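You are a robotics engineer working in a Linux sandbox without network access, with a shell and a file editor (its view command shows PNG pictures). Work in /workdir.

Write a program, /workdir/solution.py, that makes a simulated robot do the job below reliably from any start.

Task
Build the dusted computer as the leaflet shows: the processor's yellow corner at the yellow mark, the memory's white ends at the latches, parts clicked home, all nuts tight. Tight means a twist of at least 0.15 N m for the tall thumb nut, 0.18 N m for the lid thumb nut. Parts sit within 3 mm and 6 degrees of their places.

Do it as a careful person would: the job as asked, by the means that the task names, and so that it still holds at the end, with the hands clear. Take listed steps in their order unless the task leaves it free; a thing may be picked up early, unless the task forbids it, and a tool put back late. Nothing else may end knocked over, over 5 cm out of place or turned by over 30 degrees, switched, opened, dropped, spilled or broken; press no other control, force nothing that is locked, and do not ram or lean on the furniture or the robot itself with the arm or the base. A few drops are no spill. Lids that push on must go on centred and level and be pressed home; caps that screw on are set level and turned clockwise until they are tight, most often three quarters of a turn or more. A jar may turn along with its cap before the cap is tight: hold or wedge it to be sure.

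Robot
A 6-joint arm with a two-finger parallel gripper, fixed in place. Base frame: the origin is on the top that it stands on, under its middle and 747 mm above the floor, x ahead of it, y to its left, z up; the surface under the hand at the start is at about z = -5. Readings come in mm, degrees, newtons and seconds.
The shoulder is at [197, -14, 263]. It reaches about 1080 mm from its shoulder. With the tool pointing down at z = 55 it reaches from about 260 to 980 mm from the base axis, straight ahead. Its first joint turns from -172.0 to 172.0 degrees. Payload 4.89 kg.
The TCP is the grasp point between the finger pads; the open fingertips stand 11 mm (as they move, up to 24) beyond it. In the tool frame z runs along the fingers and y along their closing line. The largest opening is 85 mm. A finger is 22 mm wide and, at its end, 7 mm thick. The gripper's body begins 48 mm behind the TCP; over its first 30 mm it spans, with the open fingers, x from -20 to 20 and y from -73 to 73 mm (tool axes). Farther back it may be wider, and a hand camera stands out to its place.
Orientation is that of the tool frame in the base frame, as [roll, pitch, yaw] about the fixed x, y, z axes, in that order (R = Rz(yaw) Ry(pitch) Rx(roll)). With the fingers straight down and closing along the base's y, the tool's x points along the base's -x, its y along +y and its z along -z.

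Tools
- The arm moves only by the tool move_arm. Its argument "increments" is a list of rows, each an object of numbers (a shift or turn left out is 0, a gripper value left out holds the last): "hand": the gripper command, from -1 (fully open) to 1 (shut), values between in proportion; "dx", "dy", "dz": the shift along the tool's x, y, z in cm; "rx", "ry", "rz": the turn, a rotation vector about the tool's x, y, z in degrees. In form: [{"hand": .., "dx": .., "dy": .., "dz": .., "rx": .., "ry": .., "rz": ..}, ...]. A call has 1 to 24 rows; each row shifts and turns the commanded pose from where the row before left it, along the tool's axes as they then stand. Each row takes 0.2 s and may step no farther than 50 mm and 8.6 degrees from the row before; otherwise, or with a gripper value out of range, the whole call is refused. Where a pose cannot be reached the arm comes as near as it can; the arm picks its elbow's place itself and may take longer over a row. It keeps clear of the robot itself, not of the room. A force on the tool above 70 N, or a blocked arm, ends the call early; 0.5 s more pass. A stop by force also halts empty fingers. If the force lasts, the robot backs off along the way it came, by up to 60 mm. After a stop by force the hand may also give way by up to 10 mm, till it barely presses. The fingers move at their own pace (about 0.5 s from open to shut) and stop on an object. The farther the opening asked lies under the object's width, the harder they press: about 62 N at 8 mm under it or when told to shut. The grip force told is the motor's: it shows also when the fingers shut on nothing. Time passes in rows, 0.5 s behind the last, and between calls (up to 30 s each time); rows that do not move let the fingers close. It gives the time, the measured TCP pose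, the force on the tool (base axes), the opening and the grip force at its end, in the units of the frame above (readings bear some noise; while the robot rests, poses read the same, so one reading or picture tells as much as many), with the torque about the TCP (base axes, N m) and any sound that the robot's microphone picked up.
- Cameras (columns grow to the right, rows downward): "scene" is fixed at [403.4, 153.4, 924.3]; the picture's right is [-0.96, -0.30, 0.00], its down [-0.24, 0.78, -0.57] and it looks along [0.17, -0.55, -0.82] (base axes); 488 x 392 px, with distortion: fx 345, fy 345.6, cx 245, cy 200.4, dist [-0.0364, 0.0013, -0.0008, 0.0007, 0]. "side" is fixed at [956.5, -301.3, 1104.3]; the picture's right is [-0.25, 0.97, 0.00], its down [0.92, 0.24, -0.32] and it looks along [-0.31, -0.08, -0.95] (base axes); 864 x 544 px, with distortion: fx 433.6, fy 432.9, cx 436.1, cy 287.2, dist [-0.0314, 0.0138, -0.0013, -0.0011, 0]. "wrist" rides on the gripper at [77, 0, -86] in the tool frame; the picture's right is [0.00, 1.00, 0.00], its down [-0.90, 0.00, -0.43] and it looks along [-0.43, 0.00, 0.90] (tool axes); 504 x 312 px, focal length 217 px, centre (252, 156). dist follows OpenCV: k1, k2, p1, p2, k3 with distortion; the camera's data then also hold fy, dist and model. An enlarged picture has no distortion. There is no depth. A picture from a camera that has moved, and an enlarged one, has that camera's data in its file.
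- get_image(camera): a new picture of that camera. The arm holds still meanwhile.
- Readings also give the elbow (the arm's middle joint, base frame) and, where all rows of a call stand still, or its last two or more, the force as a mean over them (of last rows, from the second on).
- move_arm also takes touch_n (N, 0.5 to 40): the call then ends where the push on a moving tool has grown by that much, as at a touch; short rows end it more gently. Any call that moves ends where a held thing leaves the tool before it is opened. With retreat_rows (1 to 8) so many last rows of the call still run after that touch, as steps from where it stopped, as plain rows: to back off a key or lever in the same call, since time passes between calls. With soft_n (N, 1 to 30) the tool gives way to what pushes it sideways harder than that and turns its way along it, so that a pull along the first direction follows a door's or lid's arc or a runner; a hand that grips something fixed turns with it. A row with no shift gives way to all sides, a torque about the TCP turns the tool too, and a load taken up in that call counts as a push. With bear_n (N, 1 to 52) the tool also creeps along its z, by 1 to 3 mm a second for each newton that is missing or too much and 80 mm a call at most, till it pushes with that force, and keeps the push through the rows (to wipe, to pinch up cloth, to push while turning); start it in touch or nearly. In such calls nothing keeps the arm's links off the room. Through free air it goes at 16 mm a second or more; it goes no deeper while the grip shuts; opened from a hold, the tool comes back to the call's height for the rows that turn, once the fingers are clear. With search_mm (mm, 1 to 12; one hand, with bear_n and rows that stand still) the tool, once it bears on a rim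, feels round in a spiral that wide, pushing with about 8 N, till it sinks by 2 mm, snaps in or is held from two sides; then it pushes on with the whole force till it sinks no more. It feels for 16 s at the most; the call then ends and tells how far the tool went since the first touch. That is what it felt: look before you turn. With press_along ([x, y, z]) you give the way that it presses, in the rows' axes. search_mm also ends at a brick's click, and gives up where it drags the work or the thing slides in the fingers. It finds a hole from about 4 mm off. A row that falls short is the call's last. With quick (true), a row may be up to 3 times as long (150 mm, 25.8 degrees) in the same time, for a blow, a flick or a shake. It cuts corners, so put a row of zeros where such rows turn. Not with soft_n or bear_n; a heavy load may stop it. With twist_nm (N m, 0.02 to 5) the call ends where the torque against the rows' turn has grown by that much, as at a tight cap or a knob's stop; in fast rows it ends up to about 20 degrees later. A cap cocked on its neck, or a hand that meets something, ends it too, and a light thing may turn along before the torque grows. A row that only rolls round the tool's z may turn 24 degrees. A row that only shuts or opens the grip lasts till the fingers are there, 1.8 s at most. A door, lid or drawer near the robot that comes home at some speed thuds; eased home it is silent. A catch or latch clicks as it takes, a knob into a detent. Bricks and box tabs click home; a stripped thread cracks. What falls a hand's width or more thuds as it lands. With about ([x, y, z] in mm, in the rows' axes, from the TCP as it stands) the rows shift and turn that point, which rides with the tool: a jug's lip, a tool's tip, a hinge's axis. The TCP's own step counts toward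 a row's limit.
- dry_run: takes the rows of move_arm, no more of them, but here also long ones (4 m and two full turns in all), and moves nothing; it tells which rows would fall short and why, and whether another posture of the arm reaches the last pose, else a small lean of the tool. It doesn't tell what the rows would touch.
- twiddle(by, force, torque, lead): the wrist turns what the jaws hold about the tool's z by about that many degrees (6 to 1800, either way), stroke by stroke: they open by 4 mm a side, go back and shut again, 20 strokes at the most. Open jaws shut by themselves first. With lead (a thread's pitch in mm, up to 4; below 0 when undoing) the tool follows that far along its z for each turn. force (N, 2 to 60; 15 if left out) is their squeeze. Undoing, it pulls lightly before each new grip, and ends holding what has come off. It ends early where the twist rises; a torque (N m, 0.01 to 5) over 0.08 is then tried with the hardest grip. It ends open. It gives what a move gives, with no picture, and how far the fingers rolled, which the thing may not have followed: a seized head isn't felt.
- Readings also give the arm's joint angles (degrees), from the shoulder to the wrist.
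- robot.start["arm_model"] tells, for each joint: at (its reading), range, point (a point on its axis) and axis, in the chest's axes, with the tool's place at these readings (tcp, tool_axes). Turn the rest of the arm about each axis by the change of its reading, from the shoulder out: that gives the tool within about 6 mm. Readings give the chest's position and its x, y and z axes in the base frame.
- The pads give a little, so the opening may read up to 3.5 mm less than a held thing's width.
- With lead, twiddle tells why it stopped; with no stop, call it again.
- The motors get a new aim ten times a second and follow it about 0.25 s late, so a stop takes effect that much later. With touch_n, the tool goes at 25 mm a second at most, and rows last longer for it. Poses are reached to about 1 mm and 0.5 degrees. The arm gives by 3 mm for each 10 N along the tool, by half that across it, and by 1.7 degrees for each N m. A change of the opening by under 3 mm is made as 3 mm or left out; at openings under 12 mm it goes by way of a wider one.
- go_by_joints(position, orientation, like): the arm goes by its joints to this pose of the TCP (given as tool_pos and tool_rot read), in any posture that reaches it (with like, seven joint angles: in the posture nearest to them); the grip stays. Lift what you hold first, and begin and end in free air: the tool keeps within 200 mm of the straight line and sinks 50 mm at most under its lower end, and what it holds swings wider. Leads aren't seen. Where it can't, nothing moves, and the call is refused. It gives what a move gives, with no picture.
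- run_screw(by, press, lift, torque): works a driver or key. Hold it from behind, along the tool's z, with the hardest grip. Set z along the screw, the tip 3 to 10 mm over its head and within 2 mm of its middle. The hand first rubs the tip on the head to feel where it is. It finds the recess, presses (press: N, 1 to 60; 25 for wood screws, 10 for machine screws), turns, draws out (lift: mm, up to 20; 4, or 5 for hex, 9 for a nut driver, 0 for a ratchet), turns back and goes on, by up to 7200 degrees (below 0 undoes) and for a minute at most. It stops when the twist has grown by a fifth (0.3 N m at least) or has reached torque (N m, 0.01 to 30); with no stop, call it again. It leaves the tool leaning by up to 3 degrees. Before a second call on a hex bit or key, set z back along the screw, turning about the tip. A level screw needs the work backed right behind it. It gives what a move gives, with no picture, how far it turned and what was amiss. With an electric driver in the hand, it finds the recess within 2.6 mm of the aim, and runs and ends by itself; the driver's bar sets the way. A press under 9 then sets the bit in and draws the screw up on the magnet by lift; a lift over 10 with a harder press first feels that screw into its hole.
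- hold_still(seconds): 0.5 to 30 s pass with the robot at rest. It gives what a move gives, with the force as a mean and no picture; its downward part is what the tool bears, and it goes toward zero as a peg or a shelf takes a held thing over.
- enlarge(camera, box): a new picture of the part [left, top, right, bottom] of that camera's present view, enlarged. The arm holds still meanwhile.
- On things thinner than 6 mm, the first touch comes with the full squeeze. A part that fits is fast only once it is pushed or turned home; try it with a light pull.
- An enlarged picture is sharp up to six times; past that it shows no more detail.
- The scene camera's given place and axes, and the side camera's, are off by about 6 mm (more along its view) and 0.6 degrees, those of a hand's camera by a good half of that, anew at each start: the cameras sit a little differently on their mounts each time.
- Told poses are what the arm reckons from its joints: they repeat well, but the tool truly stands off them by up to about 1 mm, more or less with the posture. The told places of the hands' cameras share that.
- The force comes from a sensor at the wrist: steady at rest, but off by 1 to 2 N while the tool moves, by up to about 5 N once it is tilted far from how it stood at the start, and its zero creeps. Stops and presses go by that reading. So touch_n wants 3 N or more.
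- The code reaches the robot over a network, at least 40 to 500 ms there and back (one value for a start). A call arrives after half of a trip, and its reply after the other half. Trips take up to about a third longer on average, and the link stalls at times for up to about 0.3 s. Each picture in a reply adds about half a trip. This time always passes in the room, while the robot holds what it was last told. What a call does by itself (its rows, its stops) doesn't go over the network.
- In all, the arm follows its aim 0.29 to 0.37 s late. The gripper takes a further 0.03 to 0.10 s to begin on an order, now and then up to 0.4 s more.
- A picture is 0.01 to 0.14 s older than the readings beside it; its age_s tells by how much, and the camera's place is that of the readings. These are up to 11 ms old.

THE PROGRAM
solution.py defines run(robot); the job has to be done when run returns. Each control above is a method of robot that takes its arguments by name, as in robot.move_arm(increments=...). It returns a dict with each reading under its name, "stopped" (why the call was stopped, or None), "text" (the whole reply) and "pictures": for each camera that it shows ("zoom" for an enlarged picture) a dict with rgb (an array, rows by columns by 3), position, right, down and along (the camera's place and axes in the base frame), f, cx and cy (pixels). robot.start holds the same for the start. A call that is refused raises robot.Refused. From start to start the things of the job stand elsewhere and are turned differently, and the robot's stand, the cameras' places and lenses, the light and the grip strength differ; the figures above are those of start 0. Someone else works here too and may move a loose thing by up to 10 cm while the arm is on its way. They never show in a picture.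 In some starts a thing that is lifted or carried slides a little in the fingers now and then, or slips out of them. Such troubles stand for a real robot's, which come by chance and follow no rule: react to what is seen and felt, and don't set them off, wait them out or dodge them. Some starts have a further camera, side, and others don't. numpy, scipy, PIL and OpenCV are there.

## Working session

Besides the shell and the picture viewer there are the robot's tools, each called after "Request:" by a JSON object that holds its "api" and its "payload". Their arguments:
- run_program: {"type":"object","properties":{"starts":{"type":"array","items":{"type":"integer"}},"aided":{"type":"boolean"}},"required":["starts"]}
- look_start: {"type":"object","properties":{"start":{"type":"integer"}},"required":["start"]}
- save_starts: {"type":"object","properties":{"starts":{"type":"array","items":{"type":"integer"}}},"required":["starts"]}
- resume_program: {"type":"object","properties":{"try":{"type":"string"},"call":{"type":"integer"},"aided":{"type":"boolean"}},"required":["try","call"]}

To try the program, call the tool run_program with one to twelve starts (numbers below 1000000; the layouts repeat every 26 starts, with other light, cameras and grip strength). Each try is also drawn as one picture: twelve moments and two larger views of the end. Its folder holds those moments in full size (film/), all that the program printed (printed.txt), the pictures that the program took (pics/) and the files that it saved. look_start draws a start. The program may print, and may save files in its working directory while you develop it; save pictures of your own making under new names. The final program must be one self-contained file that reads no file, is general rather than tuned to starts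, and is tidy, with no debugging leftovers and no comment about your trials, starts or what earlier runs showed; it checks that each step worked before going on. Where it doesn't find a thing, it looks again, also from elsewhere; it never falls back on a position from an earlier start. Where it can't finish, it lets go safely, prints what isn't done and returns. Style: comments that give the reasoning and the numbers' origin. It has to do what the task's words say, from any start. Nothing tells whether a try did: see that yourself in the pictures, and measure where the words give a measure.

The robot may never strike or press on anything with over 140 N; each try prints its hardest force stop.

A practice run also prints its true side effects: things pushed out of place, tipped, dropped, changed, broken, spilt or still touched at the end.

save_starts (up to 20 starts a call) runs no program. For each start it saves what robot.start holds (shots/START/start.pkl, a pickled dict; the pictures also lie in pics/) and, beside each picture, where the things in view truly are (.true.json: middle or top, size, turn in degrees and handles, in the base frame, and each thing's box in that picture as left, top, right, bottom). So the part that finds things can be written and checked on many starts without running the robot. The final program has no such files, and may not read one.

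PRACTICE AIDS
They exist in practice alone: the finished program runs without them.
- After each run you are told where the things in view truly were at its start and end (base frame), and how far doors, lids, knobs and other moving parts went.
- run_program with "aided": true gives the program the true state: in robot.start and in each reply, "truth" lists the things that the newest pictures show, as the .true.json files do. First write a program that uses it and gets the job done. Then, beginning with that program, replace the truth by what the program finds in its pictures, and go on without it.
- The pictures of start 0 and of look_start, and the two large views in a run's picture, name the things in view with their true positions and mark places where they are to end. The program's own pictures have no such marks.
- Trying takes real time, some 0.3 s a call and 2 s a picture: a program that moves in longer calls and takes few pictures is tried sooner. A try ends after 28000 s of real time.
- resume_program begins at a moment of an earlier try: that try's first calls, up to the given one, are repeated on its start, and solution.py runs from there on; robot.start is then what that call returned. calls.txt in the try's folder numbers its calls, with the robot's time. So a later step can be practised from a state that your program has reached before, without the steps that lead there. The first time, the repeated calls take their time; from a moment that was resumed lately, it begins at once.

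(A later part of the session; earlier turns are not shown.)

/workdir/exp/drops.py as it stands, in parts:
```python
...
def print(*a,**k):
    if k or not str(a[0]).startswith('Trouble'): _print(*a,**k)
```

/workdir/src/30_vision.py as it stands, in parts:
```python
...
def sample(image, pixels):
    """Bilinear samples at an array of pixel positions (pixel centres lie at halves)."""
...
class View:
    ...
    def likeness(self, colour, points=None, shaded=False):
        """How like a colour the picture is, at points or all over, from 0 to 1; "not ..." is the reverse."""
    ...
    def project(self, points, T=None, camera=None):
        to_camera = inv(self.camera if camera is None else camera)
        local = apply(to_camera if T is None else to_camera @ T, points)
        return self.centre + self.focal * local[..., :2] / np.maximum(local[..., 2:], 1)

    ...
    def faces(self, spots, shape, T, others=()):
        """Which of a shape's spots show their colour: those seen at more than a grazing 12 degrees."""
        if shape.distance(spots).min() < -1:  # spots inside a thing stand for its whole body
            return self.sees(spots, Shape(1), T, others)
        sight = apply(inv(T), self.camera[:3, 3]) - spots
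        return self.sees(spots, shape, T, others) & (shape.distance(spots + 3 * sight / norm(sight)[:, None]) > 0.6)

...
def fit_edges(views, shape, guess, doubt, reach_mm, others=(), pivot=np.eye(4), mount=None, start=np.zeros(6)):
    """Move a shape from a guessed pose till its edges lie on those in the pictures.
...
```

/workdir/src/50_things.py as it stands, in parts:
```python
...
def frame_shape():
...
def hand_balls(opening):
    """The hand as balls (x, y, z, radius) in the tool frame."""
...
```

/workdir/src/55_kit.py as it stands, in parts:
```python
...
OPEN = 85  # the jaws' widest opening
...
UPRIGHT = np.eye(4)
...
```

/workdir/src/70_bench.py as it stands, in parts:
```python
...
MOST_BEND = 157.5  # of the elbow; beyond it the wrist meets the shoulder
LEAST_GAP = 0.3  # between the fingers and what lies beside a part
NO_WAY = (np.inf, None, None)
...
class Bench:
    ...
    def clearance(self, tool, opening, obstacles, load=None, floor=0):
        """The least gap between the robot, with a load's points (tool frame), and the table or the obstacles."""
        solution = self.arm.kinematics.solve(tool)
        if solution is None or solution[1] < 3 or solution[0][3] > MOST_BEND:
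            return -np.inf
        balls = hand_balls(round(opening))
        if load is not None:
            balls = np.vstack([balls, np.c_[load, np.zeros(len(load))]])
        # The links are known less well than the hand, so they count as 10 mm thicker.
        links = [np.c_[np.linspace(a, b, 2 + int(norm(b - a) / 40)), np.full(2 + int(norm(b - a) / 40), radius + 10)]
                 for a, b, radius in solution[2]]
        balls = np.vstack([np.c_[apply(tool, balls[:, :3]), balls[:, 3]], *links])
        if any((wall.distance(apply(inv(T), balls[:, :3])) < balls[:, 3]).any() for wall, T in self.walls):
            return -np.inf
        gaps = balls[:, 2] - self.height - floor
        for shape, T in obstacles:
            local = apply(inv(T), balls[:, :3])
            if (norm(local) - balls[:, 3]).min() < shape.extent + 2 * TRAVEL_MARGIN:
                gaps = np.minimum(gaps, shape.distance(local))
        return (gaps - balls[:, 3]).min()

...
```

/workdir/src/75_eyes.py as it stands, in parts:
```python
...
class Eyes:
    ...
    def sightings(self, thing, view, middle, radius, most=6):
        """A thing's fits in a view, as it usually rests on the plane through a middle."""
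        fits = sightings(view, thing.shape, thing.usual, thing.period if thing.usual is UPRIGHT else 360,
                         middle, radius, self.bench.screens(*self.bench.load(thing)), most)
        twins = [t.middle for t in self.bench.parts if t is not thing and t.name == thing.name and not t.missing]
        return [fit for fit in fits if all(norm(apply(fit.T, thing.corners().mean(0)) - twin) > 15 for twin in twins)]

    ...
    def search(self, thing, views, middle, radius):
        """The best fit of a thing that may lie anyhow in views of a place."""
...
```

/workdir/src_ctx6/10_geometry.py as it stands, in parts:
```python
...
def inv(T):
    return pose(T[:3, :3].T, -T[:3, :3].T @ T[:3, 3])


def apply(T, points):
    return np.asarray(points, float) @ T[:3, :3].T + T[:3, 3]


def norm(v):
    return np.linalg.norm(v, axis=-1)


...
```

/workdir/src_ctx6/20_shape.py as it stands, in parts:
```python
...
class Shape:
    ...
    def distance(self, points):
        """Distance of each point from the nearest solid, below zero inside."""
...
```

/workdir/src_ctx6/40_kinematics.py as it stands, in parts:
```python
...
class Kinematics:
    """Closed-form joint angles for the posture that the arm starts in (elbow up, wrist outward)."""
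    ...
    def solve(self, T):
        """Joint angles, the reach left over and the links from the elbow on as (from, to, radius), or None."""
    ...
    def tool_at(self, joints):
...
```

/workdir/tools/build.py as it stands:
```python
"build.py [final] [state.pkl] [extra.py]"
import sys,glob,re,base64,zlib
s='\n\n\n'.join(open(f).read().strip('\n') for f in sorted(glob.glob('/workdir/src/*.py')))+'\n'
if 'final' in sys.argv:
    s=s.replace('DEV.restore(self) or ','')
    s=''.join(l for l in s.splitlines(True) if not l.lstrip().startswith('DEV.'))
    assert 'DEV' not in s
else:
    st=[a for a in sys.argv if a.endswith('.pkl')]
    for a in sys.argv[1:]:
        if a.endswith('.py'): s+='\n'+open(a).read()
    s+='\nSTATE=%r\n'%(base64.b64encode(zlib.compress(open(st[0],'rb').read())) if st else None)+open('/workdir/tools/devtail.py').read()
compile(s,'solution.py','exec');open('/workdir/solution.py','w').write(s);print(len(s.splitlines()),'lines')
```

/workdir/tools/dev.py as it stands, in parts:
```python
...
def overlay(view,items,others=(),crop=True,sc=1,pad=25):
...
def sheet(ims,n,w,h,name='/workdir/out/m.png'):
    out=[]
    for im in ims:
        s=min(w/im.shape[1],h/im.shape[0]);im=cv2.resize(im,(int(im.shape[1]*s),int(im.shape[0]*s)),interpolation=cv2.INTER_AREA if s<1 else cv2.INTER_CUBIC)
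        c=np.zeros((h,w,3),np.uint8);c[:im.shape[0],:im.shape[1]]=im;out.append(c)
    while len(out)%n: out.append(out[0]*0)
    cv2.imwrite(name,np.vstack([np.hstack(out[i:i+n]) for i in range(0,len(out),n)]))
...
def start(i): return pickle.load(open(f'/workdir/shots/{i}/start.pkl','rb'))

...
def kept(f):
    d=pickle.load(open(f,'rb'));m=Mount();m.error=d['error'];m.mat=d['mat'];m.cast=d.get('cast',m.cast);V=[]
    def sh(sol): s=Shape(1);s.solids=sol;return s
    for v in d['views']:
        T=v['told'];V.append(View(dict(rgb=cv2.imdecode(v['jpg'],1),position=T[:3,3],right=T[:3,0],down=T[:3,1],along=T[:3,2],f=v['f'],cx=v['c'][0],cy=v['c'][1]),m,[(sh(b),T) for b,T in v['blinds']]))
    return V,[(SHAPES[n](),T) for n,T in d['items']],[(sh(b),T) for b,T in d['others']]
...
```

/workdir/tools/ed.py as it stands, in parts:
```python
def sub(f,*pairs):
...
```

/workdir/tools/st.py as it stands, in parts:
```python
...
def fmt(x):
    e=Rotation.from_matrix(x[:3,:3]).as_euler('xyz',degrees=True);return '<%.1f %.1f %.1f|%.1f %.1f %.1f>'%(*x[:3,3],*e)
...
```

```bash
cd /workdir && cp -r src src_ctx7 && cat tools/selfc.py; echo ------; cat exp/self.py; echo ------; cat tools/feas.py; echo -----; cat tools/devtail.py; echo ----; cat tools/dev.py; cat tools/ed.py
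```

```text
exec(open('/workdir/tools/dev.py').read())
import re
K=Kinematics(start(0));S=stand_shape()
o=pickle.load(open('runs/026_start0/dry.pkl','rb'))
def seg(a,b): return np.linspace(a,b,25)
def feats(T):
    q,sp,L=K.solve(T);hb=hand_balls(85);H=np.c_[apply(T,hb[:,:3]),hb[:,3]]
    B={n:np.c_[seg(a,b),np.full(25,r)] for n,(a,b,r) in zip(('up','fore','w1','w2','w3'),L)};B['hand']=H[:-2];B['cam']=H[-2:]
    f={}
    for n,b in B.items():
        for m,sol in zip(('plate','mast','base'),S.solids):
            s=Shape(1);s.solids=[sol];f[n+'-'+m]=(s.distance(b[:,:3])-b[:,3]).min()
    for n,m in [(n,'up') for n in('w1','w2','w3','hand','cam')]+[(n,'fore') for n in('w3','hand','cam')]:
        f[n+'-'+m]=(norm(B[n][:,None,:3]-B[m][:,:3])-B[n][:,None,3]-B[m][:,3]).min()
    return f,q
#CUT
ok,bad=[],[]
for T,t in o:
    m=re.match(r'would fall short: row ([\d, ]+)',t);F=[int(x) for x in m[1].split(',')] if m else []
    if t.startswith('REF') or F and F[0]<=2: continue
    for k in range(17):
        P=shift(z=-20*k)@T
        if K.solve(P) is None: break
        if k+2 in F: bad.append((*feats(P),P,t));break
        ok.append(feats(P))
lo={k:min(f[k] for f,q in ok) for k in ok[0][0]}
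print(len(ok),len(bad),{k:round(v) for k,v in lo.items()})
import collections
C=collections.defaultdict(list)
for f,q,P,t in bad:
    k=min((k for k in f if not k.startswith('up')),key=lambda k:f[k]-max(lo[k],-100) if lo[k]<70 else 999);C[k].append(round(f[k]))
for k in C: print(k,round(lo[k]),sorted(C[k]))
rest=[(f,q) for f,q,P,t in bad if min(f[k] for k in f if k.endswith(('plate',)))>20 and min(f[k] for k in f if k.endswith(('mast','base')) and k[:2]!='up')>3]
for f,q in sorted(rest,key=lambda x:x[1][3]): print(q[[0,1,3,4,5]].round(),{k:round(v) for k,v in f.items() if v<50 and k[:2]!='up'})
print('ok')
for f,q in sorted(ok,key=lambda x:norm((x[1]-[-10,47,0,157,240,106,20])*[0,.2,0,3,.5,.3,0]))[:5]: print(q[[0,1,3,4,5]].round(),{k:round(v) for k,v in f.items() if v<50 and k[:2]!='up'})
------
def run(robot):
    import re
    K=Kinematics(robot.start);out=[]
    for w in (20,60,100,135,165,190,210,230,250):
        for s in (25,45,90,110,120,130,137,144,151):
          for roll in (0,):
            q=[-60,5,0,70,w,s,roll];T=K.tool_at(q)
            try: r=robot.go_by_joints(position=T[:3,3].tolist(),orientation=Rotation.from_matrix(T[:3,:3]).as_euler('xyz',degrees=True).tolist(),like=q)
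            except robot.Refused as e: out.append((q,None,'ref'));continue
            m=re.search(r"joints allow.*?\[(.*?)\]",r['text']);out.append((q,r['joint angles'],m and m[1]))
        print(w,*['%d:%s'%(q[5],a.replace('.0','').replace(' ','') if j is None or abs(np.subtract(j,q)).max()<5 else 'OTHER') for q,j,a in [(q,j,a or '-') for q,j,a in out if q[4]==w]])
    pickle.dump(out,open('self.pkl','wb'))
------
exec(open('/workdir/tools/dev.py').read())
N={'frame':'computer frame','holder':'parts holder','tall nut':'tall thumb nut','fan':'cooling fan','drive':'solid state drive','lid':'window lid','lid nut':'lid thumb nut'}
class A: pass
def world(i):
    a=A();a.kinematics=Kinematics(start(0));a.opening=85
    b=Bench(a);parts=b.parts;T=truth(i)
    for t in (b.frame,b.holder,b.leaflet,*parts):
        L=T.get(N.get(t.name,t.name))
        if getattr(t,'berth',None) is not None: t.T=None if b.holder.T is None else t.berth.pose
        elif L: t.T=true_pose(L.pop())
        t.missing=t.T is None
    b.height=b.frame.T[2,3]-.5
    c,s,h=cv2.minAreaRect(np.float32(np.vstack([apply(t.T,t.corners(5))[:,:2] for t in (b.frame,b.holder,b.leaflet,*parts) if t.T is not None])));b.mat=flat(*c,0,h),np.array(s)/2
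    return b
if __name__=='__main__':
  for i in map(int,sys.argv[1:]):
    b=world(i);o=[];t0=time.time()
    for p in b.parts:
        if p.T is not None:
            L=[]
            for _ in range(4):
                w=b.direct_way(p,p.lie)
                if w is not NO_WAY: L.append('%.0f'%w[0]);break
                w=b.way_round(p,p.lie)
                if w is NO_WAY: L.append('NONE');break
                L.append('%.0f(%d:%.0f>%.0f)'%(w[0],w[1].cost,*[angle_between((T@w[1].T)[:3,2],-Z) for T in(p.T,w[2].pose)]));p.T=w[2].pose
            if L[0]=='NONE' or len(L)>2 or int(L[0].split('(')[0])>(120 if p.name in('tall nut','power module') else 60) or len(L)>1 and p.name not in('tall nut','power module'): o.append(p.name.split()[0]+' '+' '.join(L))
        p.T=p.seat.pose;p.built=True;p.missing=False
    print(i,'%.0fs'%(time.time()-t0),'; '.join(o),flush=True)
-----

import pickle, time, traceback, base64, zlib
np.set_printoptions(suppress=True, precision=2, linewidth=250, legacy='1.25')
class Dev:
    NAMES={'frame':'computer frame','holder':'parts holder','tall nut':'tall thumb nut','fan':'cooling fan','drive':'solid state drive','lid':'window lid','lid nut':'lid thumb nut'}
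    def __init__(s): s.f=None;s.n=0;s.k=0;s.truth={};s.t0=time.time();s.t=0;s.bench=None
    def wrap(s,robot):
        s.f=open('log.txt','w');s.rng=np.random.default_rng(int(abs(robot.start['tool_pos'][0])*1000+time.time()))
        class R:
            start=robot.start;Refused=robot.Refused
            def __getattr__(_,name):
                def f(**kw):
                    s.n+=1;drop=name=='move_arm' and s.sabotage(kw)
                    r=getattr(robot,name)(**kw)
                    if drop: s.log('DROP',r['text'].split('\n')[-1][:40]);s.n+=1;r=robot.move_arm(increments=[{'hand':1}])
                    s.take(r);return r
                return f
        s.take(robot.start);return R()
    drops={};fuse=None;holding=None;span=(3,32)
    def sabotage(s,kw):
        b=s.bench;held=b and b.held
        if held is not s.holding:
            s.holding=held;s.fuse=None
            if held and min(s.drops.get(held.name,0),0.35 if held.rest is not UPRIGHT else 0.6 if held.name[-3:] in('nut','ick') else 1)>s.rng.random(): s.fuse=int(s.rng.integers(*s.span));s.drops[held.name]-=1
        rows=kw['increments']
        if s.fuse is None or 'bear_n' in kw or 'hand' in rows[0]: return False
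        if s.fuse>=len(rows): s.fuse-=len(rows);return False
        rows[s.fuse]['hand']=max(-1,1-2*(b.arm.opening+14)/85);kw['increments']=rows[:s.fuse+3];s.fuse=None
        return True
    def take(s,r):
        D={}
        for t in r.get('truth') or []: D.setdefault(t['name'],[]).append(t)
        s.truth.update(D)
    def fmt(s,x):
        if isinstance(x,(float,np.floating)): return '%.2f'%x
        if isinstance(x,np.ndarray) and x.shape==(4,4):
            e=Rotation.from_matrix(x[:3,:3]).as_euler('xyz',degrees=True);return '<%.1f %.1f %.1f|%.1f %.1f %.1f>'%(*x[:3,3],*e)
        if isinstance(x,(list,tuple,np.ndarray)): return '['+' '.join(s.fmt(v) for v in x)+']'
        return str(x)
    def log(s,*a):
        if s.f: print('%d'%s.n,*map(s.fmt,a),file=s.f,flush=True)
    def call(s,arm,control,kw):
        r=arm.reply;o={k:v for k,v in kw.items() if k not in('increments','press_along')}
        known=('time','tool_pos','tool_rot','ft_force','ft_torque','grip_width','grasp_force','joint angles','elbow','chest','joints allow','mean force')
        extra=[l for l in r['text'].split('\n') if l and not l.startswith(known)]
        b=s.bench;rel=inv(b.frame.T)@arm.tool@(b.in_hand if b.held else np.eye(4)) if b and b.frame.T is not None else arm.tool
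        s.log('  .',control[:5],len(kw.get('increments',())),*['%s=%s'%(k,s.fmt(v)) for k,v in o.items()],'t%d'%r['time'],rel,'F',(np.round(b.frame.T[:3,:3].T@r['ft_force'],1) if b and b.frame.T is not None else r['ft_force']),'w',r['grip_width'],r['grasp_force'],*extra)
    def keep(s,name,views,items=(),others=()):
        s.k+=1
        pickle.dump(dict(views=[dict(jpg=cv2.imencode('.jpg',v.rgb,[1,96,cv2.IMWRITE_JPEG_SAMPLING_FACTOR,0x111111])[1],told=v.told,f=v.focal,c=v.centre,blinds=[(b.solids,T) for b,T in v.blinds]) for v in views],error=views[0].mount.error,mat=views[0].mount.mat,cast=views[0].mount.cast,items=[(t.name,T) for t,T in items],others=[(b.solids,T) for b,T in others]),open('v%04d_%s.pkl'%(s.n,name.replace(' ','')),'wb'))
    def seen(s,what,thing,fit,*a):
        e=''
        L=s.truth.get(s.NAMES.get(thing.name,thing.name))
        if L and fit.T is not None:
            m=apply(fit.T,(0,0,L[0]['size'][2]/2));t=min(L,key=lambda t:norm(m-t['centre']));e='err '+s.fmt(m-t['centre'])
        s.log(what,thing.name,fit.T,'sup',fit.support,fit.count,'merit',fit.merit,e,*a)
    def mark(s,label,builder):
        b=s.bench;a=b.arm
        st=dict(wall=b.walls[-1][1],missing=[t.missing for t in (b.frame,b.holder,b.leaflet,*b.parts)],doubt=[p.doubt for p in b.parts],n=s.n,error=a.mount.error,mat=a.mount.mat,cast=a.mount.cast,lens=a.told_lens,height=b.height,T=[t.T for t in (b.frame,b.holder,b.leaflet,*b.parts)],built=[p.built for p in b.parts],on=[p.on and p.on.name for p in b.parts],free=getattr(b,'mat',None))
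        pickle.dump(st,open('state%04d.pkl'%s.n,'wb'));s.log('=====',label,'real %d'%(time.time()-s.t0))
    def restore(s,builder):
        s.bench=b=builder.bench;a=b.arm
        if not STATE: return False
        st=pickle.loads(zlib.decompress(base64.b64decode(STATE)));s.n+=st['n'];a.mount.cast=st.get('cast',a.mount.cast)
        a.mount.error,a.mount.mat,a.told_lens,b.height,b.mat=st['error'],st['mat'],st['lens'],st['height'],st['free'];b.walls.append((wall_shape(),st['wall']))
        for t,T in zip((b.frame,b.holder,b.leaflet,*b.parts),st['T']): t.T=T;t.missing=T is None
        for t,m in zip((b.frame,b.holder,b.leaflet,*b.parts),st.get('missing',())): t.missing=m
        for p,d in zip(b.parts,st.get('doubt',())): p.doubt=AS_FOUND if d==AS_FOUND else d
        for p,x in zip(b.parts,st['built']): p.built=x
        N={t.name:t for t in (b.frame,b.holder,b.parts[1])}
        for k,p in enumerate(b.parts): p.on=N.get(st['on'][k]) if 'on' in st else p.seat.base if p.built else b.holder if p.berth else None
        return True
DEV=Dev()
_run=run
def run(robot):
    try: _run(DEV.wrap(robot))
    except Exception: DEV.log(traceback.format_exc());print(traceback.format_exc()[-700:])
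    DEV.log('end real',time.time()-DEV.t0)
----
import pickle,sys,glob,cv2,numpy as np,json,time,itertools
from scipy.spatial.transform import Rotation
np.set_printoptions(suppress=True,precision=2,linewidth=170)
for f in sorted(glob.glob('/workdir/src/*.py')): exec(compile(open(f).read(),f,'exec'))
def overlay(view,items,others=(),crop=True,sc=1,pad=25):
    im=view.rgb[...,::-1];im=(255*np.clip(im/max(60,np.percentile(im,99.5)),0,1)**.8).astype(np.uint8)
    im=cv2.resize(im,None,fx=sc,fy=sc,interpolation=cv2.INTER_CUBIC);A=[]
    for shape,T in items:
        _,px,_=view.outline(shape,T,others);A.append(px*sc)
        for u,v in px*sc-.5: cv2.circle(im,(int(u*16),int(v*16)),12,(255,0,255),-1,cv2.LINE_AA,4)
    A=np.vstack(A)
    if crop and len(A):
        lo=np.maximum(A.min(0)-pad,0).astype(int);hi=(A.max(0)+pad).astype(int);im=im[lo[1]:hi[1],lo[0]:hi[0]]
    return im
def sheet(ims,n,w,h,name='/workdir/out/m.png'):
    out=[]
    for im in ims:
        s=min(w/im.shape[1],h/im.shape[0]);im=cv2.resize(im,(int(im.shape[1]*s),int(im.shape[0]*s)),interpolation=cv2.INTER_AREA if s<1 else cv2.INTER_CUBIC)
        c=np.zeros((h,w,3),np.uint8);c[:im.shape[0],:im.shape[1]]=im;out.append(c)
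    while len(out)%n: out.append(out[0]*0)
    cv2.imwrite(name,np.vstack([np.hstack(out[i:i+n]) for i in range(0,len(out),n)]))
def fit_params(views,build,p0,T,doubt,mount=None,reaches=(2,1.5,1,.7,.5,.5),others=(),fitf=False,sig=2):
    "fit pose + shape parameters (+ mount). build(**params)->Shape"
    keys=list(p0);n=len(keys);f0=[v.focal for v in views]
    x=np.r_[np.zeros(6),to_twist(mount.error) if mount else np.zeros(6),0,[p0[k] for k in keys]].astype(float);x0=x.copy();x0[6:12]=0
    D=np.r_[doubt,MOUNT_DOUBT,1 if fitf else 1e-4,np.full(n,sig)]
    counts=[];orig=Shape._shares
    def mk(x,record=False):
        it=iter(counts)
        def sh(self,l,least):
            if record: r=orig(self,l,least);counts.append(r);return r
            return next(it)
        if record: counts.clear()
        Shape._shares=sh
        try:
            s=build(**dict(zip(keys,x[13:])));P=T@from_twist(x[:6])
            if mount: mount.error=from_twist(x[6:12])
            for v,f in zip(views,f0): v.focal=f*(1+x[12]/100)
            return s,P,[s.outline(apply(inv(P),v.camera[:3,3]))[0] for v in views]
        finally: Shape._shares=orig
    for reach in reaches:
        s,P,allp=mk(x,True);M=[]
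        for k,v in enumerate(views):
            for m in match_edges([v],s,P,reach,others):
                from scipy.spatial import cKDTree
                M.append((k,cKDTree(allp[k]).query(m[1])[1],m))
        def res(x):
            s,P,allp=mk(x);return np.concatenate([((views[k].project(allp[k][i],P)-m[3])*m[2]).sum(1) for k,i,m in M])
        r=res(x);J=np.array([(res(x+d)-r)/.01 for d in .01*np.eye(len(x))]).T
        w=np.concatenate([m[4] for k,i,m in M]);wd=np.concatenate([np.full(len(i),m[5]) for k,i,m in M])
        for _ in range(5):
            t=w/(1+(r/(.35*wd))**2)**2/(.35*wd)**2
            st=-np.linalg.solve(J.T@(t[:,None]*J)+np.diag(D**-2.),J.T@(t*r)+(x-x0)/D**2);x=x+st;r=r+J@st
    s,P,_=mk(x,True)
    print('pose',to_twist(P),'yaw %.2f'%bearing(P[:3,0]),'up',P[:3,2].round(4)*57.3,'support %.2f'%np.mean((abs(r)<1)&(w>.15)),'med %.2f'%np.median(abs(r)),*(('mount',x[6:12],'f',x[12]) if mount else ()))
    print(', '.join(f'{k}={v:.2f}' for k,v in zip(keys,x[13:])))
    return s,P
def load(pattern,mount): return [View(pickle.load(open(f,'rb')),mount) for f in sorted(glob.glob(pattern))]
def truth(i):
    T={}
    for f in glob.glob(f'/workdir/shots/*/pics/*.true.json'):
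        if int(f.split('/')[3])%26==i%26:
            for t in json.load(open(f))['things']:
                L=T.setdefault(t['name'],[])
                if all(norm(np.subtract(t['centre'],o['centre']))>8 for o in L): L.append(t)
    return T
def start(i): return pickle.load(open(f'/workdir/shots/{i}/start.pkl','rb'))

def stitched(i,k,verbose=False):
    P=[[pickle.load(open(f'/workdir/runs/008_start{i}/s{k}_{r}{c}.pkl','rb')) for c in range(3)] for r in range(2)]
    I=[[p['rgb'].astype(np.float32)+.5 for p in row] for row in P];A=[np.ones(6)];b=[np.zeros(3)]
    for r in range(2):
        for c in range(3):
            for r2,c2 in ((r,c+1),(r+1,c)):
                if r2<2 and c2<3:
                    u,v=(I[r][c][:,-1],I[r2][c2][:,0]) if r2==r else (I[r][c][-1],I[r2][c2][0])
                    a=np.zeros(6);a[r*3+c]=1;a[r2*3+c2]=-1;A.append(a);b.append(np.median(np.log(v/u),0))
    g=np.exp(np.linalg.lstsq(np.array(A),np.array(b),rcond=None)[0])
    if verbose: print(i,k,g.T.round(2).tolist())
    p=dict(P[0][0]);p['rgb']=np.clip(np.vstack([np.hstack([I[r][c]*g[r*3+c] for c in range(3)]) for r in range(2)]),0,255).astype(np.uint8)
    p['truth']=[t for row in P for q in row for t in q['truth']]
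    return p
def true_pose(t):
    n=t['name'];c=t['centre'];T=flat(*c,t['yaw'])
    if n=='tall thumb nut' and t['tilt']>45: return T@turn(Y,-78)@shift(z=-18.5)
    if n=='power module' and t['tilt']>45: return T@turn(X,90)@shift(z=-18)
    return T@shift(z=-t['size'][2]/2)
def kept(f):
    d=pickle.load(open(f,'rb'));m=Mount();m.error=d['error'];m.mat=d['mat'];m.cast=d.get('cast',m.cast);V=[]
    def sh(sol): s=Shape(1);s.solids=sol;return s
    for v in d['views']:
        T=v['told'];V.append(View(dict(rgb=cv2.imdecode(v['jpg'],1),position=T[:3,3],right=T[:3,0],down=T[:3,1],along=T[:3,2],f=v['f'],cx=v['c'][0],cy=v['c'][1]),m,[(sh(b),T) for b,T in v['blinds']]))
    return V,[(SHAPES[n](),T) for n,T in d['items']],[(sh(b),T) for b,T in d['others']]
SHAPES={'frame':frame_shape,'holder':holder_shape,'leaflet':leaflet_shape,'processor':processor_shape,'heat sink':sink_shape,'tall nut':tall_nut_shape,'fan':fan_shape,'memory stick':memory_shape,'network card':card_shape,'power module':power_shape,'drive':drive_shape,'lid':lid_shape,'lid nut':lid_nut_shape}

def ortho(v,T,x0,x1,y0,y1,z,sc=20,tick=2,plane='xy'):
    "rectified picture of plane z (or plane xz at y=z, yz at x=z) in frame T, with grid ticks"
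    xs=np.arange(x0,x1,1/sc);ys=np.arange(y1,y0,-1/sc);gx,gy=np.meshgrid(xs,ys);gz=gx*0+z
    P=np.dstack({'xy':[gx,gy,gz],'xz':[gx,gz,gy],'yz':[gz,gx,gy],'yx':[gy,gx,gz]}[plane])
    px=(v.project(P,T)-.5).astype(np.float32);im=cv2.remap(v.rgb[...,::-1],px,None,cv2.INTER_CUBIC)
    im=(255*np.clip(im/max(60,np.percentile(im,99.5)),0,1)**.7).astype(np.uint8)
    for x in range(int(np.ceil(x0/tick))*tick,int(x1),tick):
        u=int((x-x0)*sc);im[::6,u]=(0,255,255);cv2.putText(im,str(x),(u+1,10),0,.35,(255,0,255),1)
    for y in range(int(np.floor(y1/tick))*tick,int(y0),-tick):
        u=int((y1-y)*sc);im[u,::6]=(0,255,255);cv2.putText(im,str(y),(1,u-1),0,.35,(255,0,255),1)
    return im
def sub(f,*pairs):
    import glob
    p=glob.glob(f'/workdir/src/{f}*')[0] if f[0].isdigit() else f;s=open(p).read()
    for a,b in zip(pairs[::2],pairs[1::2]):
        if isinstance(a,tuple):
            i=s.index(a[0]);j=s.index(a[1],i+1) if a[1] else len(s);s=s[:i]+b+s[j:]
        else:
            assert a in s,a
            s=s.replace(a,b,1)
    open(p,'w').write(s)
```

```bash
cd /workdir && cat > /tmp/a.py <<'E'
exec(open('/workdir/tools/dev.py').read())
K=Kinematics(start(0))
print(K.upper_arm,K.forearm,K.sideways,K.wrist,K.hand,K.low,K.high)
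def seg(a,b): return np.linspace(a,b,40)
def feats(T,op):
    q,sp,L=K.solve(T);hb=hand_balls(op);H=np.c_[apply(T,hb[:,:3]),hb[:,3]]
    B={n:np.c_[seg(a,b),np.full(40,r)] for n,(a,b,r) in zip(('up','fore','w1','w2','w3'),L)};B['hand']=H[:-2];B['cam']=H[-2:]
    f={}
    for n,m in [(n,'fore') for n in('w3','hand','cam')]+[(n,'w1') for n in('hand','cam')]:
        f[n+'-'+m]=round((norm(B[n][:,None,:3]-B[m][:,:3])-B[n][:,None,3]-B[m][:,3]).min())
    return f
for op in (14,25,36,85): print(op,feats(K.tool_at([-2,66,0,66,135,155,-94]),op))
for q in ([-60,5,0,70,250,151,0],[-60,5,0,70,250,144,0],[-60,5,0,70,230,151,0],[-60,5,0,70,135,151,0]): print(q,feats(K.tool_at(q),85))
T=K.tool_at([-2,66,0,66,135,155,-94]);print(T)
E
python3 /tmp/a.py; grep -n -B8 -A4 "653\|F \[-\?[0-9]*\.[0-9]* -\?[0-9]*\.[0-9]* [0-9][0-9][0-9]" runs/032_start120/log.txt | cut -c1-220 | head -40; cat runs/033_start120/printed.txt | cut -c1-400 | head -40
```

```text
425.05949925413853 391.91979270725636 134.08315000000002 100.03078000000005 242.0670900000001 [-170.  -95.    0.    2.  -66. -170. -175.] [170. 112.   0. 164. 273. 170. 175.]
14 {'w3-fore': 32, 'hand-fore': 28, 'cam-fore': 44, 'hand-w1': 24, 'cam-w1': 44}
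25 {'w3-fore': 32, 'hand-fore': 27, 'cam-fore': 44, 'hand-w1': 24, 'cam-w1': 44}
36 {'w3-fore': 32, 'hand-fore': 25, 'cam-fore': 44, 'hand-w1': 24, 'cam-w1': 44}
85 {'w3-fore': 32, 'hand-fore': 19, 'cam-fore': 44, 'hand-w1': 21, 'cam-w1': 44}
[-60, 5, 0, 70, 250, 151, 0] {'w3-fore': 6, 'hand-fore': 6, 'cam-fore': 6, 'hand-w1': 27, 'cam-w1': 9}
[-60, 5, 0, 70, 250, 144, 0] {'w3-fore': 17, 'hand-fore': 17, 'cam-fore': 22, 'hand-w1': 31, 'cam-w1': 23}
[-60, 5, 0, 70, 230, 151, 0] {'w3-fore': 25, 'hand-fore': 25, 'cam-fore': 6, 'hand-w1': 27, 'cam-w1': 9}
[-60, 5, 0, 70, 135, 151, 0] {'w3-fore': 35, 'hand-fore': 32, 'cam-fore': 6, 'hand-w1': 27, 'cam-w1': 9}
[[   0.01   -1.     -0.01  841.36]
 [  -0.42    0.01   -0.91 -112.64]
 [   0.91    0.01   -0.42   76.92]
 [   0.      0.      0.      1.  ]]
281-615 refit tall nut <843.9 -128.9 63.9|-0.2 -0.9 90.0> sup 0.97 125 merit 0.89 err [-0.12 -0.24 1.35] by [-0.15 0.01 -0.44 -0.00 -1.13 -0.04]
282-615 refit tall nut <843.9 -128.9 63.8|-0.2 -1.0 90.0> sup 0.97 127 merit 0.89 err [-0.12 -0.25 1.32] by [-0.17 0.01 -0.40 -0.00 -1.18 -0.04]
283-615 in hand 0
284-616   . move_ 13 touch_n=4 t686 <-65.6 -176.8 5.0|-0.1 -0.0 -78.3> F [0.90 1.20 -1.40] w 23.10 60.10
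285-617   . move_ 10 touch_n=3.50 t688 <-65.8 -176.7 -0.2|-0.1 0.1 -78.3> F [0.10 1.90 0.40] w 23.10 59.50 stopped in row 9: the force on the tool changed by as much as was asked; the commanded pose now lies on the row's
286-617 height 0 -0.02
287-618   . move_ 1 t690 <-61.8 -195.5 40.0|-179.9 -65.1 101.7> F [0.40 1.10 -0.20] w 36.00 0.10
288-619   . move_ 7 touch_n=5 t693 <-61.5 -195.7 90.0|-179.9 -65.1 101.7> F [0.40 1.00 -1.60] w 36.00 0.20
289:620   . move_ 1 t695 <-145.6 -24.7 122.9|-105.7 -60.2 12.7> F [-33.30 27.70 -13.30] w 69.60 0.10 the forearm leant on something, up to 54 N stops so far: 1, the hardest at 653 N stopped in row 1: the force on the too
290-620 ===== tall nut real 642
291-620 way 0.57 <-0.0 -0.0 51.7|-180.0 0.0 120.0> <-40.0 -26.0 28.5|0.0 0.0 -90.0>
292:621   . move_ 15 t699 <-166.0 -19.5 77.9|-99.3 -34.9 6.9> F [0.30 2.50 -3.40] w 64.80 0.00 out of reach, approached as far as the arm can: row 1 (row 1: the arm would meet the robot's body; short by 10.0 mm and 7.0 d
293:622   . move_ 10 t699 <-166.5 -19.3 78.4|-99.8 -34.9 7.3> F [1.20 1.40 -0.90] w 64.80 0.10 hardest press of base, trunk or arm so far: 267 N stops so far: 2, the hardest at 653 N stopped in row 1: the arm was blocked
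294-622 TROUBLE tall nut the arm was stopped on its way
295-622 ===== tall nut real 646
296-622 TROUBLE tall nut there is no free way for the arm
297-622 ===== tall nut real 646
time: 693.1
tool_pos: [843.8, -110.4, 83.6]
tool_rot: [-179.9, -65.1, -90.1]
ft_force: [-0.6, -0.9, -1.6]
ft_torque: [-0.21, -0.06, 0.18]
grip_width: 36.0
grasp_force: 0.0
joint angles: [-1.8, 65.6, 0.0, 66.0, 135.4, 155.0, -94.2]
elbow: [446.9, -5.0, 438.9]
joints allow a turn about the tool's z of: [130.0, 0.0]
chest position: [-0.0, 0.2, 262.9]
chest axes: [[1.0, 0.0, 0.0], [0.0, 1.0, 0.0], [0.0, 0.0, 1.0]]
DRY every row is in reach
695.0 [-8.9, 79.9, 0.0, 41.9, 131.7, 171.3, -72.7] [889.5, -237.0, 112.4] stopped in row 1: the force on the tool passed its limit at 692 N (the readings are from after the stop); the commanded pose is now the measured one
697.1 [-8.3, 98.0, 0.0, 14.0, 130.3, 172.4, -64.6] [924.7, -233.3, 59.2] stopped in row 1: the force on the tool passed its limit at 210 N (the readings are from after the stop); the commanded pose is now the measured one
700.6 [-9.4, 102.5, 0.1, 4.4, 132.2, 172.3, -55.5] [925.2, -249.5, 70.9] stopped in row 1: the arm was blocked (forearm on something outside); the commanded pose is now the measured one
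```

```bash
cd /workdir && cat > exp/self.py <<'E'
def run(robot):
    import re
    K=Kinematics(robot.start);out=[]
    for w in (100,135,165,200,230,255):
        for s in (100,120,130,140,150,157):
          line=[]
          for roll in (-170,-130,-94,-50,0,50,90,130):
            q=[-60,-10,0,70,w,s,roll];T=K.tool_at(q)
            try: r=robot.go_by_joints(position=T[:3,3].tolist(),orientation=Rotation.from_matrix(T[:3,:3]).as_euler('xyz',degrees=True).tolist(),like=q)
            except robot.Refused as e: out.append((q,None,'ref'));line.append('ref');continue
            m=re.search(r"joints allow.*?\[(.*?)\]",r['text']);out.append((q,r['joint angles'],m and m[1]))
            line.append('OTHER' if abs(np.subtract(r['joint angles'],q)).max()>5 else m[1].replace('.0','').replace(' ','') if m else '-')
          print(w,s,*line)
    pickle.dump(out,open('self.pkl','wb'))
E
python3 tools/build.py exp/self.py
```

```text
2452 lines
```

Request:
{"api": "run_program", "payload": {"starts": [120], "aided": true}}

```text
start 120: the program ran to its end; ended at 668 s after 288 calls; force stops 0; side effects: none; picture: runs/035_start120/film.png
truly, at the start (base frame, mm): computer frame middle [743.0, -289.0, 45.0], turned 168.0 degrees; processor middle [339.0, -282.0, 20.0], turned 176.0 degrees; heat sink middle [1071.0, -90.0, 8.0], turned -130.0 degrees; window lid middle [1062.0, -288.0, 7.0], turned 179.0 degrees; tall thumb nut middle [694.0, -55.0, 4.0], turned -159.0 degrees; tall thumb nut middle [633.0, -29.0, 4.0], turned 63.0 degrees; cooling fan middle [767.0, -54.0, 0.0], turned -21.0 degrees; memory stick middle [536.0, -255.0, 13.0], turned 176.0 degrees; memory stick middle [496.0, -252.0, 13.0], turned 176.0 degrees;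 network card middle [401.0, -246.0, 21.0], turned 86.0 degrees; power module middle [366.0, -361.0, -1.0], turned 75.0 degrees; solid state drive middle [452.0, -249.0, 31.0], turned 176.0 degrees; lid thumb nut middle [597.0, -96.0, 1.0], turned -7.0 degrees; lid thumb nut middle [466.0, -102.0, 1.0], turned 86.0 degrees; parts holder middle [432.0, -248.0, 6.0], turned 176.0 degrees; leaflet middle [629.0, -545.0, 126.0], turned -179.0 degrees
truly, at the end (base frame, mm): computer frame middle [743.0, -289.0, 45.0], turned 168.0 degrees; processor middle [339.0, -282.0, 20.0], turned 176.0 degrees; heat sink middle [1071.0, -90.0, 8.0], turned -130.0 degrees; window lid middle [1062.0, -288.0, 7.0], turned 179.0 degrees; tall thumb nut middle [694.0, -55.0, 4.0], turned -159.0 degrees; tall thumb nut middle [633.0, -29.0, 4.0], turned 63.0 degrees; cooling fan middle [767.0, -54.0, 0.0], turned -21.0 degrees; memory stick middle [536.0, -255.0, 13.0], turned 176.0 degrees; memory stick middle [496.0, -252.0, 13.0], turned 176.0 degrees; network card middle [401.0, -246.0, 21.0], turned 86.0 degrees; power module middle [366.0, -361.0, -1.0], turned 75.0 degrees; solid state drive middle [452.0, -249.0, 31.0], turned 176.0 degrees; lid thumb nut middle [597.0, -96.0, 1.0], turned -7.0 degrees; lid thumb nut middle [466.0, -102.0, 1.0], turned 86.0 degrees
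100 100 - - - - - - - -
100 120 - - - - - - - -
100 130 - - - - - - - -
100 140 - - - - - - - -
100 150 - ref - - - ref - -
100 157 - ref ref - - ref ref -
135 100 - - - - - - - -
135 120 - - - - - - - -
135 130 - - - - - - - -
135 140 - - - - - - - -
135 150 - ref ref - - ref - -
135 157 - ref ref - - ref ref -
165 100 ref - - - - - - -
165 120 - - - - - - - -
165 130 - - - - - - - -
165 140 - - - - - - - -
165 150 ref ref ref - - ref ref -
165 157 - ref ref - - ref ref -
200 100 - - - - - - - -
200 120 - - - - - - - -
200 130 - - - - - - - -
200 140 - - - - - - - -
200 150 - ref - - - ref - -
200 157 ref ref ref - - ref ref -
230 100 - - - - - - - -
230 120 - - - - - - - -
230 130 - - - - - - - -
230 140 - - - - - - - -
230 150 - - - - - - - -
230 157 ref ref ref - ref ref ref -
255 100 - - - - - - - -
255 120 - - - - - - - -
255 130 - - - - - - - -
255 140 - - - - - - - -
255 150 ref ref - - ref ref - -
255 157 ref ref ref - ref ref ref -
```

```bash
cd /workdir
python3 - <<'E'
exec(open('/workdir/tools/ed.py').read())
sub('70','LEAST_GAP =','MOST_SPLAY = 135  # of the wrist; from about 145 degrees on the open hand meets the forearm\nLEAST_GAP =',
"or solution[0][3] > MOST_BEND:","or solution[0][3] > MOST_BEND or solution[0][5] > MOST_SPLAY:",
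("        if any((wall.distance","        gaps = balls"),
"""        # The hand must be able to open wherever it is, or the arm would swerve to keep clear of the robot.
        wide = np.vstack([balls, np.c_[apply(tool, hand_balls(OPEN)[::3, :3]), hand_balls(OPEN)[::3, 3]]])
        if any((wall.distance(apply(inv(T), wide[:, :3])) < wide[:, 3]).any() for wall, T in self.walls):
            return -np.inf
""")
E
(timeout 560 python3 tools/feas.py 16 8 24 0 1 2 3 4 5 6 7 9 10 > /tmp/f1.txt 2>&1 &  timeout 560 python3 tools/feas.py 11 12 13 14 15 17 18 19 20 21 22 23 25 > /tmp/f2.txt 2>&1; wait); cat /tmp/f1.txt /tmp/f2.txt
```

```text
16 4s memory 74
8 3s 
24 4s 
0 5s memory 74; lid 62
1 5s memory 74; power 1(0:0>0) 94(16:35>55) 9; lid 146
2 7s heat 24(4:20>20) 4; memory 74; lid 116
3 7s heat 11(0:15>15) 1; memory 74
4 6s memory 81; lid 63; lid 4(0:10>10) 4
5 5s memory 76
6 6s memory 74; power 73(16:40>40) 89(17:45>45) 10
7 6s heat 124(40:45>45) 3; memory 78; lid 70
9 5s memory 74; lid 8(0:10>10) 3
10 5s memory 76; lid 9(0:15>15) 5
11 6s heat 22(0:20>20) 3; memory 77
12 5s memory 74
13 7s heat 9(0:15>15) 3; memory 78; power 1(0:0>0) 100(12:25>65) 10
14 4s heat 87; memory 74; lid 73
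15 5s heat 39(4:30>30) 1
17 7s heat 50(4:30>30) 4; lid 42(0:30>30) 2
18 4s 
19 4s 
20 5s memory 78
21 4s memory 76
22 5s memory 74
23 5s memory 78
25 7s fan 125(52:40>40) 3; memory 76; lid 9(0:15>15) 4
```

```bash
cd /workdir && cat tools/way.py | head -20; ls runs/032_start120/state* | head -20; python3 tools/tl.py 032_start123 | cut -c1-200 | head -30; cut -c1-200 runs/032_start123/log.txt | head -40
```

```text
exec(open('/workdir/tools/st.py').read())
for c in sys.argv[1:]:
    r,n,k=c.split(':');r=r.replace('_','_start')
    b=bench_at(r,int(n));p=b.parts[int(k)];b.arm.tool=b.arm.aim=shift(*b.frame.T[:2,3],300)@turn(X,180)
    if p.is_berthed(): p.doubt=p.play
    t=time.time();w=b.way(p,p.lie);w=b.way_round(p,p.lie,cramped=True) if w is NO_WAY else w
    print(c,p.name,fmt(inv(b.frame.T)@p.T),'%.1fs'%(time.time()-t),w[0])
    if w is not NO_WAY: print('   leans',*['%.0f'%angle_between((T@w[1].T)[:3,2],-Z) for T in(p.T,w[2].pose)],fmt(w[2].pose),fmt(w[1].T));continue
    t=time.time()
    try: tool,pull=b.way_out(p);print('   out',fmt(inv(b.frame.T)@tool),b.frame.T[:3,:3].T@pull,'%.1fs'%(time.time()-t),why(b,tool,0,p))
    except Trouble as e: print('   ',e)
runs/032_start120/state0267.pkl
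runs/032_start120/state0316.pkl
runs/032_start120/state0356.pkl
runs/032_start120/state0378.pkl
runs/032_start120/state0421.pkl
runs/032_start120/state0449.pkl
runs/032_start120/state0465.pkl
runs/032_start120/state0504.pkl
runs/032_start120/state0522.pkl
runs/032_start120/state0562.pkl
runs/032_start120/state0587.pkl
runs/032_start120/state0620.pkl
runs/032_start120/state0622.pkl
032_start123  184 end real 210.31
1   . hold_ 0 seconds=0.50 t1 <430.5 -63.4 310.5|180.0 0.0 180.0> F [0.10 -0.20 0.10] w 85.20 0.10
3   . move_ 6 t3 <430.3 -63.6 430.0|-179.9 0.0 -180.0> F [0.00 0.40 0.00] w 85.20 0.10
6 hints [[0.34 [730.91 -281.18]] [0.34 [762.29 -285.49]] [0.78 [755.60 -274.63]]]
7   . move_ 9 t12 <678.5 -235.7 432.7|179.9 -20.0 168.7> F [0.20 0.10 0.10] w 85.20 0.10
18   . move_ 12 t22 <628.8 -269.7 432.1|-179.8 -19.9 78.1> F [0.20 0.40 -0.70] w 85.20 0.10
29   . move_ 11 t32 <594.2 -226.6 432.6|179.9 -20.1 -1.6> F [0.20 -0.40 0.20] w 85.20 0.00
40   . move_ 24 t44 <628.0 -201.3 426.2|-167.6 1.4 -178.4> F [-0.10 -0.70 0.10] w 85.20 0.00
41   . move_ 10 t46 <644.8 -186.2 432.6|-180.0 -19.8 -101.6> F [0.60 -0.70 0.00] w 85.20 0.10
52   . move_ 1 t54 <643.3 -192.2 432.6|179.8 -20.1 -102.2> F [1.00 -0.60 0.30] w 85.20 0.00
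63   . move_ 12 t64 <676.1 -241.9 432.9|-179.7 -19.9 167.8> F [-0.10 0.90 0.10] w 85.20 0.00
74   . move_ 12 t73 <625.5 -275.3 432.4|180.0 -20.2 77.8> F [0.30 0.00 -0.10] w 85.20 0.10
85   . move_ 11 t83 <592.2 -232.4 432.7|-179.7 -20.1 -2.3> F [0.40 -0.10 -0.20] w 85.20 0.10
96   . move_ 1 t90 <589.2 -237.3 432.4|-179.7 -20.1 -2.6> F [0.50 -0.20 -0.30] w 85.20 0.00
107   . move_ 11 t100 <623.3 -280.7 432.7|179.9 -19.8 77.3> F [-0.10 0.90 -0.40] w 85.20 0.10
118   . move_ 12 t109 <673.8 -248.9 432.2|-179.8 -20.1 166.9> F [-0.10 1.00 0.10] w 85.20 0.10
129   . move_ 12 t119 <641.0 -198.4 432.8|179.9 -20.3 -102.6> F [0.60 -0.20 0.40] w 85.20 0.00
140   . move_ 5 t127 <502.9 -33.6 432.1|179.9 -20.1 -89.7> F [1.30 -0.60 0.40] w 85.20 0.20
151   . move_ 12 t137 <545.7 -75.9 433.0|-179.9 -20.1 -179.7> F [-0.20 0.90 0.50] w 85.20 0.00
162   . move_ 12 t146 <503.9 -118.7 433.0|179.8 -20.1 90.2> F [0.30 1.20 -0.20] w 85.20 0.00
173   . move_ 11 t156 <462.2 -84.4 432.4|-179.8 -20.2 10.3> F [0.90 -0.20 0.10] w 85.20 0.10
184   . move_ 2 t163 <462.1 -84.0 492.5|-179.8 -20.1 10.5> F [0.50 0.40 -0.20] w 85.20 0.00
184 end real 210.31
```

View /workdir/runs/032_start123/film.png

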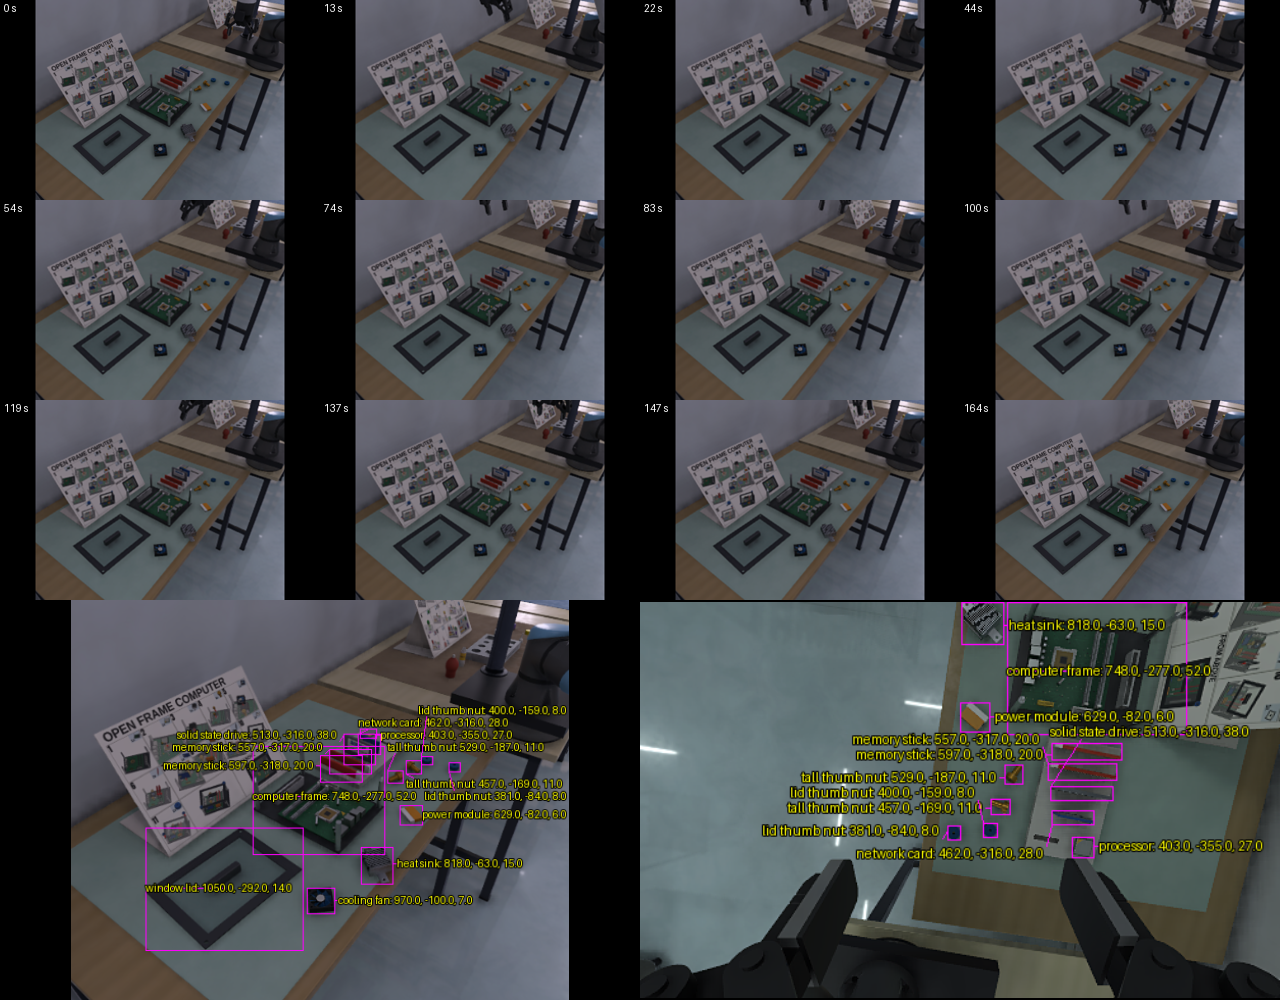

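```bash
cd /workdir && cat > /tmp/a.py <<'E'
exec(open('/workdir/tools/st.py').read())
S=frame_shape();ims=[]
for f in sorted(glob.glob('runs/032_start123/v*survey*'))[:4]:
    V,_,_=kept(f);v=V[0]
    fits=sightings(v,S,UPRIGHT,360,(60,0,-5),950,(),6)
    for fit in fits[:2]:
        print(fmt(fit.T),'%.2f %d %.2f'%(fit.support,fit.count,fit.merit))
    T=fits[0].T
    for c,P in dict(S.surround,**S.spots).items():
        m=v.faces(P,S,T);print('   ',c,v.likeness(c,apply(T,P),S.distance(P+3*Z)<2)[m].mean().round(2),np.median(sample(v.hues,v.project(P,T))[m],0))
    print(fit_edges([v],S,T,(8,8,12,.3,.3,2),4).support)
    ims.append(overlay(v,[(S,T)]))
sheet(ims,2,640,500)
E
python3 /tmp/a.py
```

```text
<755.0 -280.4 -5.0|0.0 -0.0 -87.3> 0.34 1793 0.25
<751.9 -338.8 -5.0|0.0 -0.0 -88.4> 0.18 1787 0.11
    not dark 0.49 [-0.09 -0.   -0.26  0.02]
    green 0.57 [-0.35 -0.15 -0.61  0.01]
    dark 0.99 [ 0.02  0.1  -0.88  0.01]
    grey 0.99 [0.05 0.07 0.81 0.01]
0.8555493586168432
<749.8 -283.1 -5.0|0.0 -0.0 -88.4> 0.38 1777 0.28
<753.1 -343.6 -5.0|0.0 -0.0 -88.5> 0.22 1696 0.14
    not dark 0.49 [-0.09 -0.   -0.3   0.02]
    green 0.58 [-0.35 -0.16 -0.61  0.01]
    dark 0.99 [ 0.02  0.1  -0.82  0.01]
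    grey 0.99 [0.05 0.06 0.8  0.02]
0.8473239436619718
<748.5 -279.2 -5.0|0.0 -0.0 -88.5> 0.34 1794 0.24
<752.0 -339.4 -5.0|0.0 0.0 -88.4> 0.20 1864 0.13
    not dark 0.4 [-0.1  -0.   -0.35  0.02]
    green 0.59 [-0.36 -0.17 -0.64  0.01]
    dark 1.0 [ 0.02  0.1  -0.89  0.01]
    grey 0.99 [0.05 0.07 0.79 0.02]
0.8579387186629527
<753.2 -278.1 -5.0|0.0 -0.0 -88.4> 0.34 1784 0.25
<755.0 -241.1 -5.0|0.0 -0.0 -78.0> 0.19 1786 0.11
    not dark 0.56 [-0.1   0.   -0.24  0.02]
    green 0.54 [-0.34 -0.16 -0.54  0.01]
    dark 1.0 [ 0.02  0.1  -0.8   0.01]
    grey 0.99 [0.05 0.07 0.86 0.03]
0.8746486790331647
```

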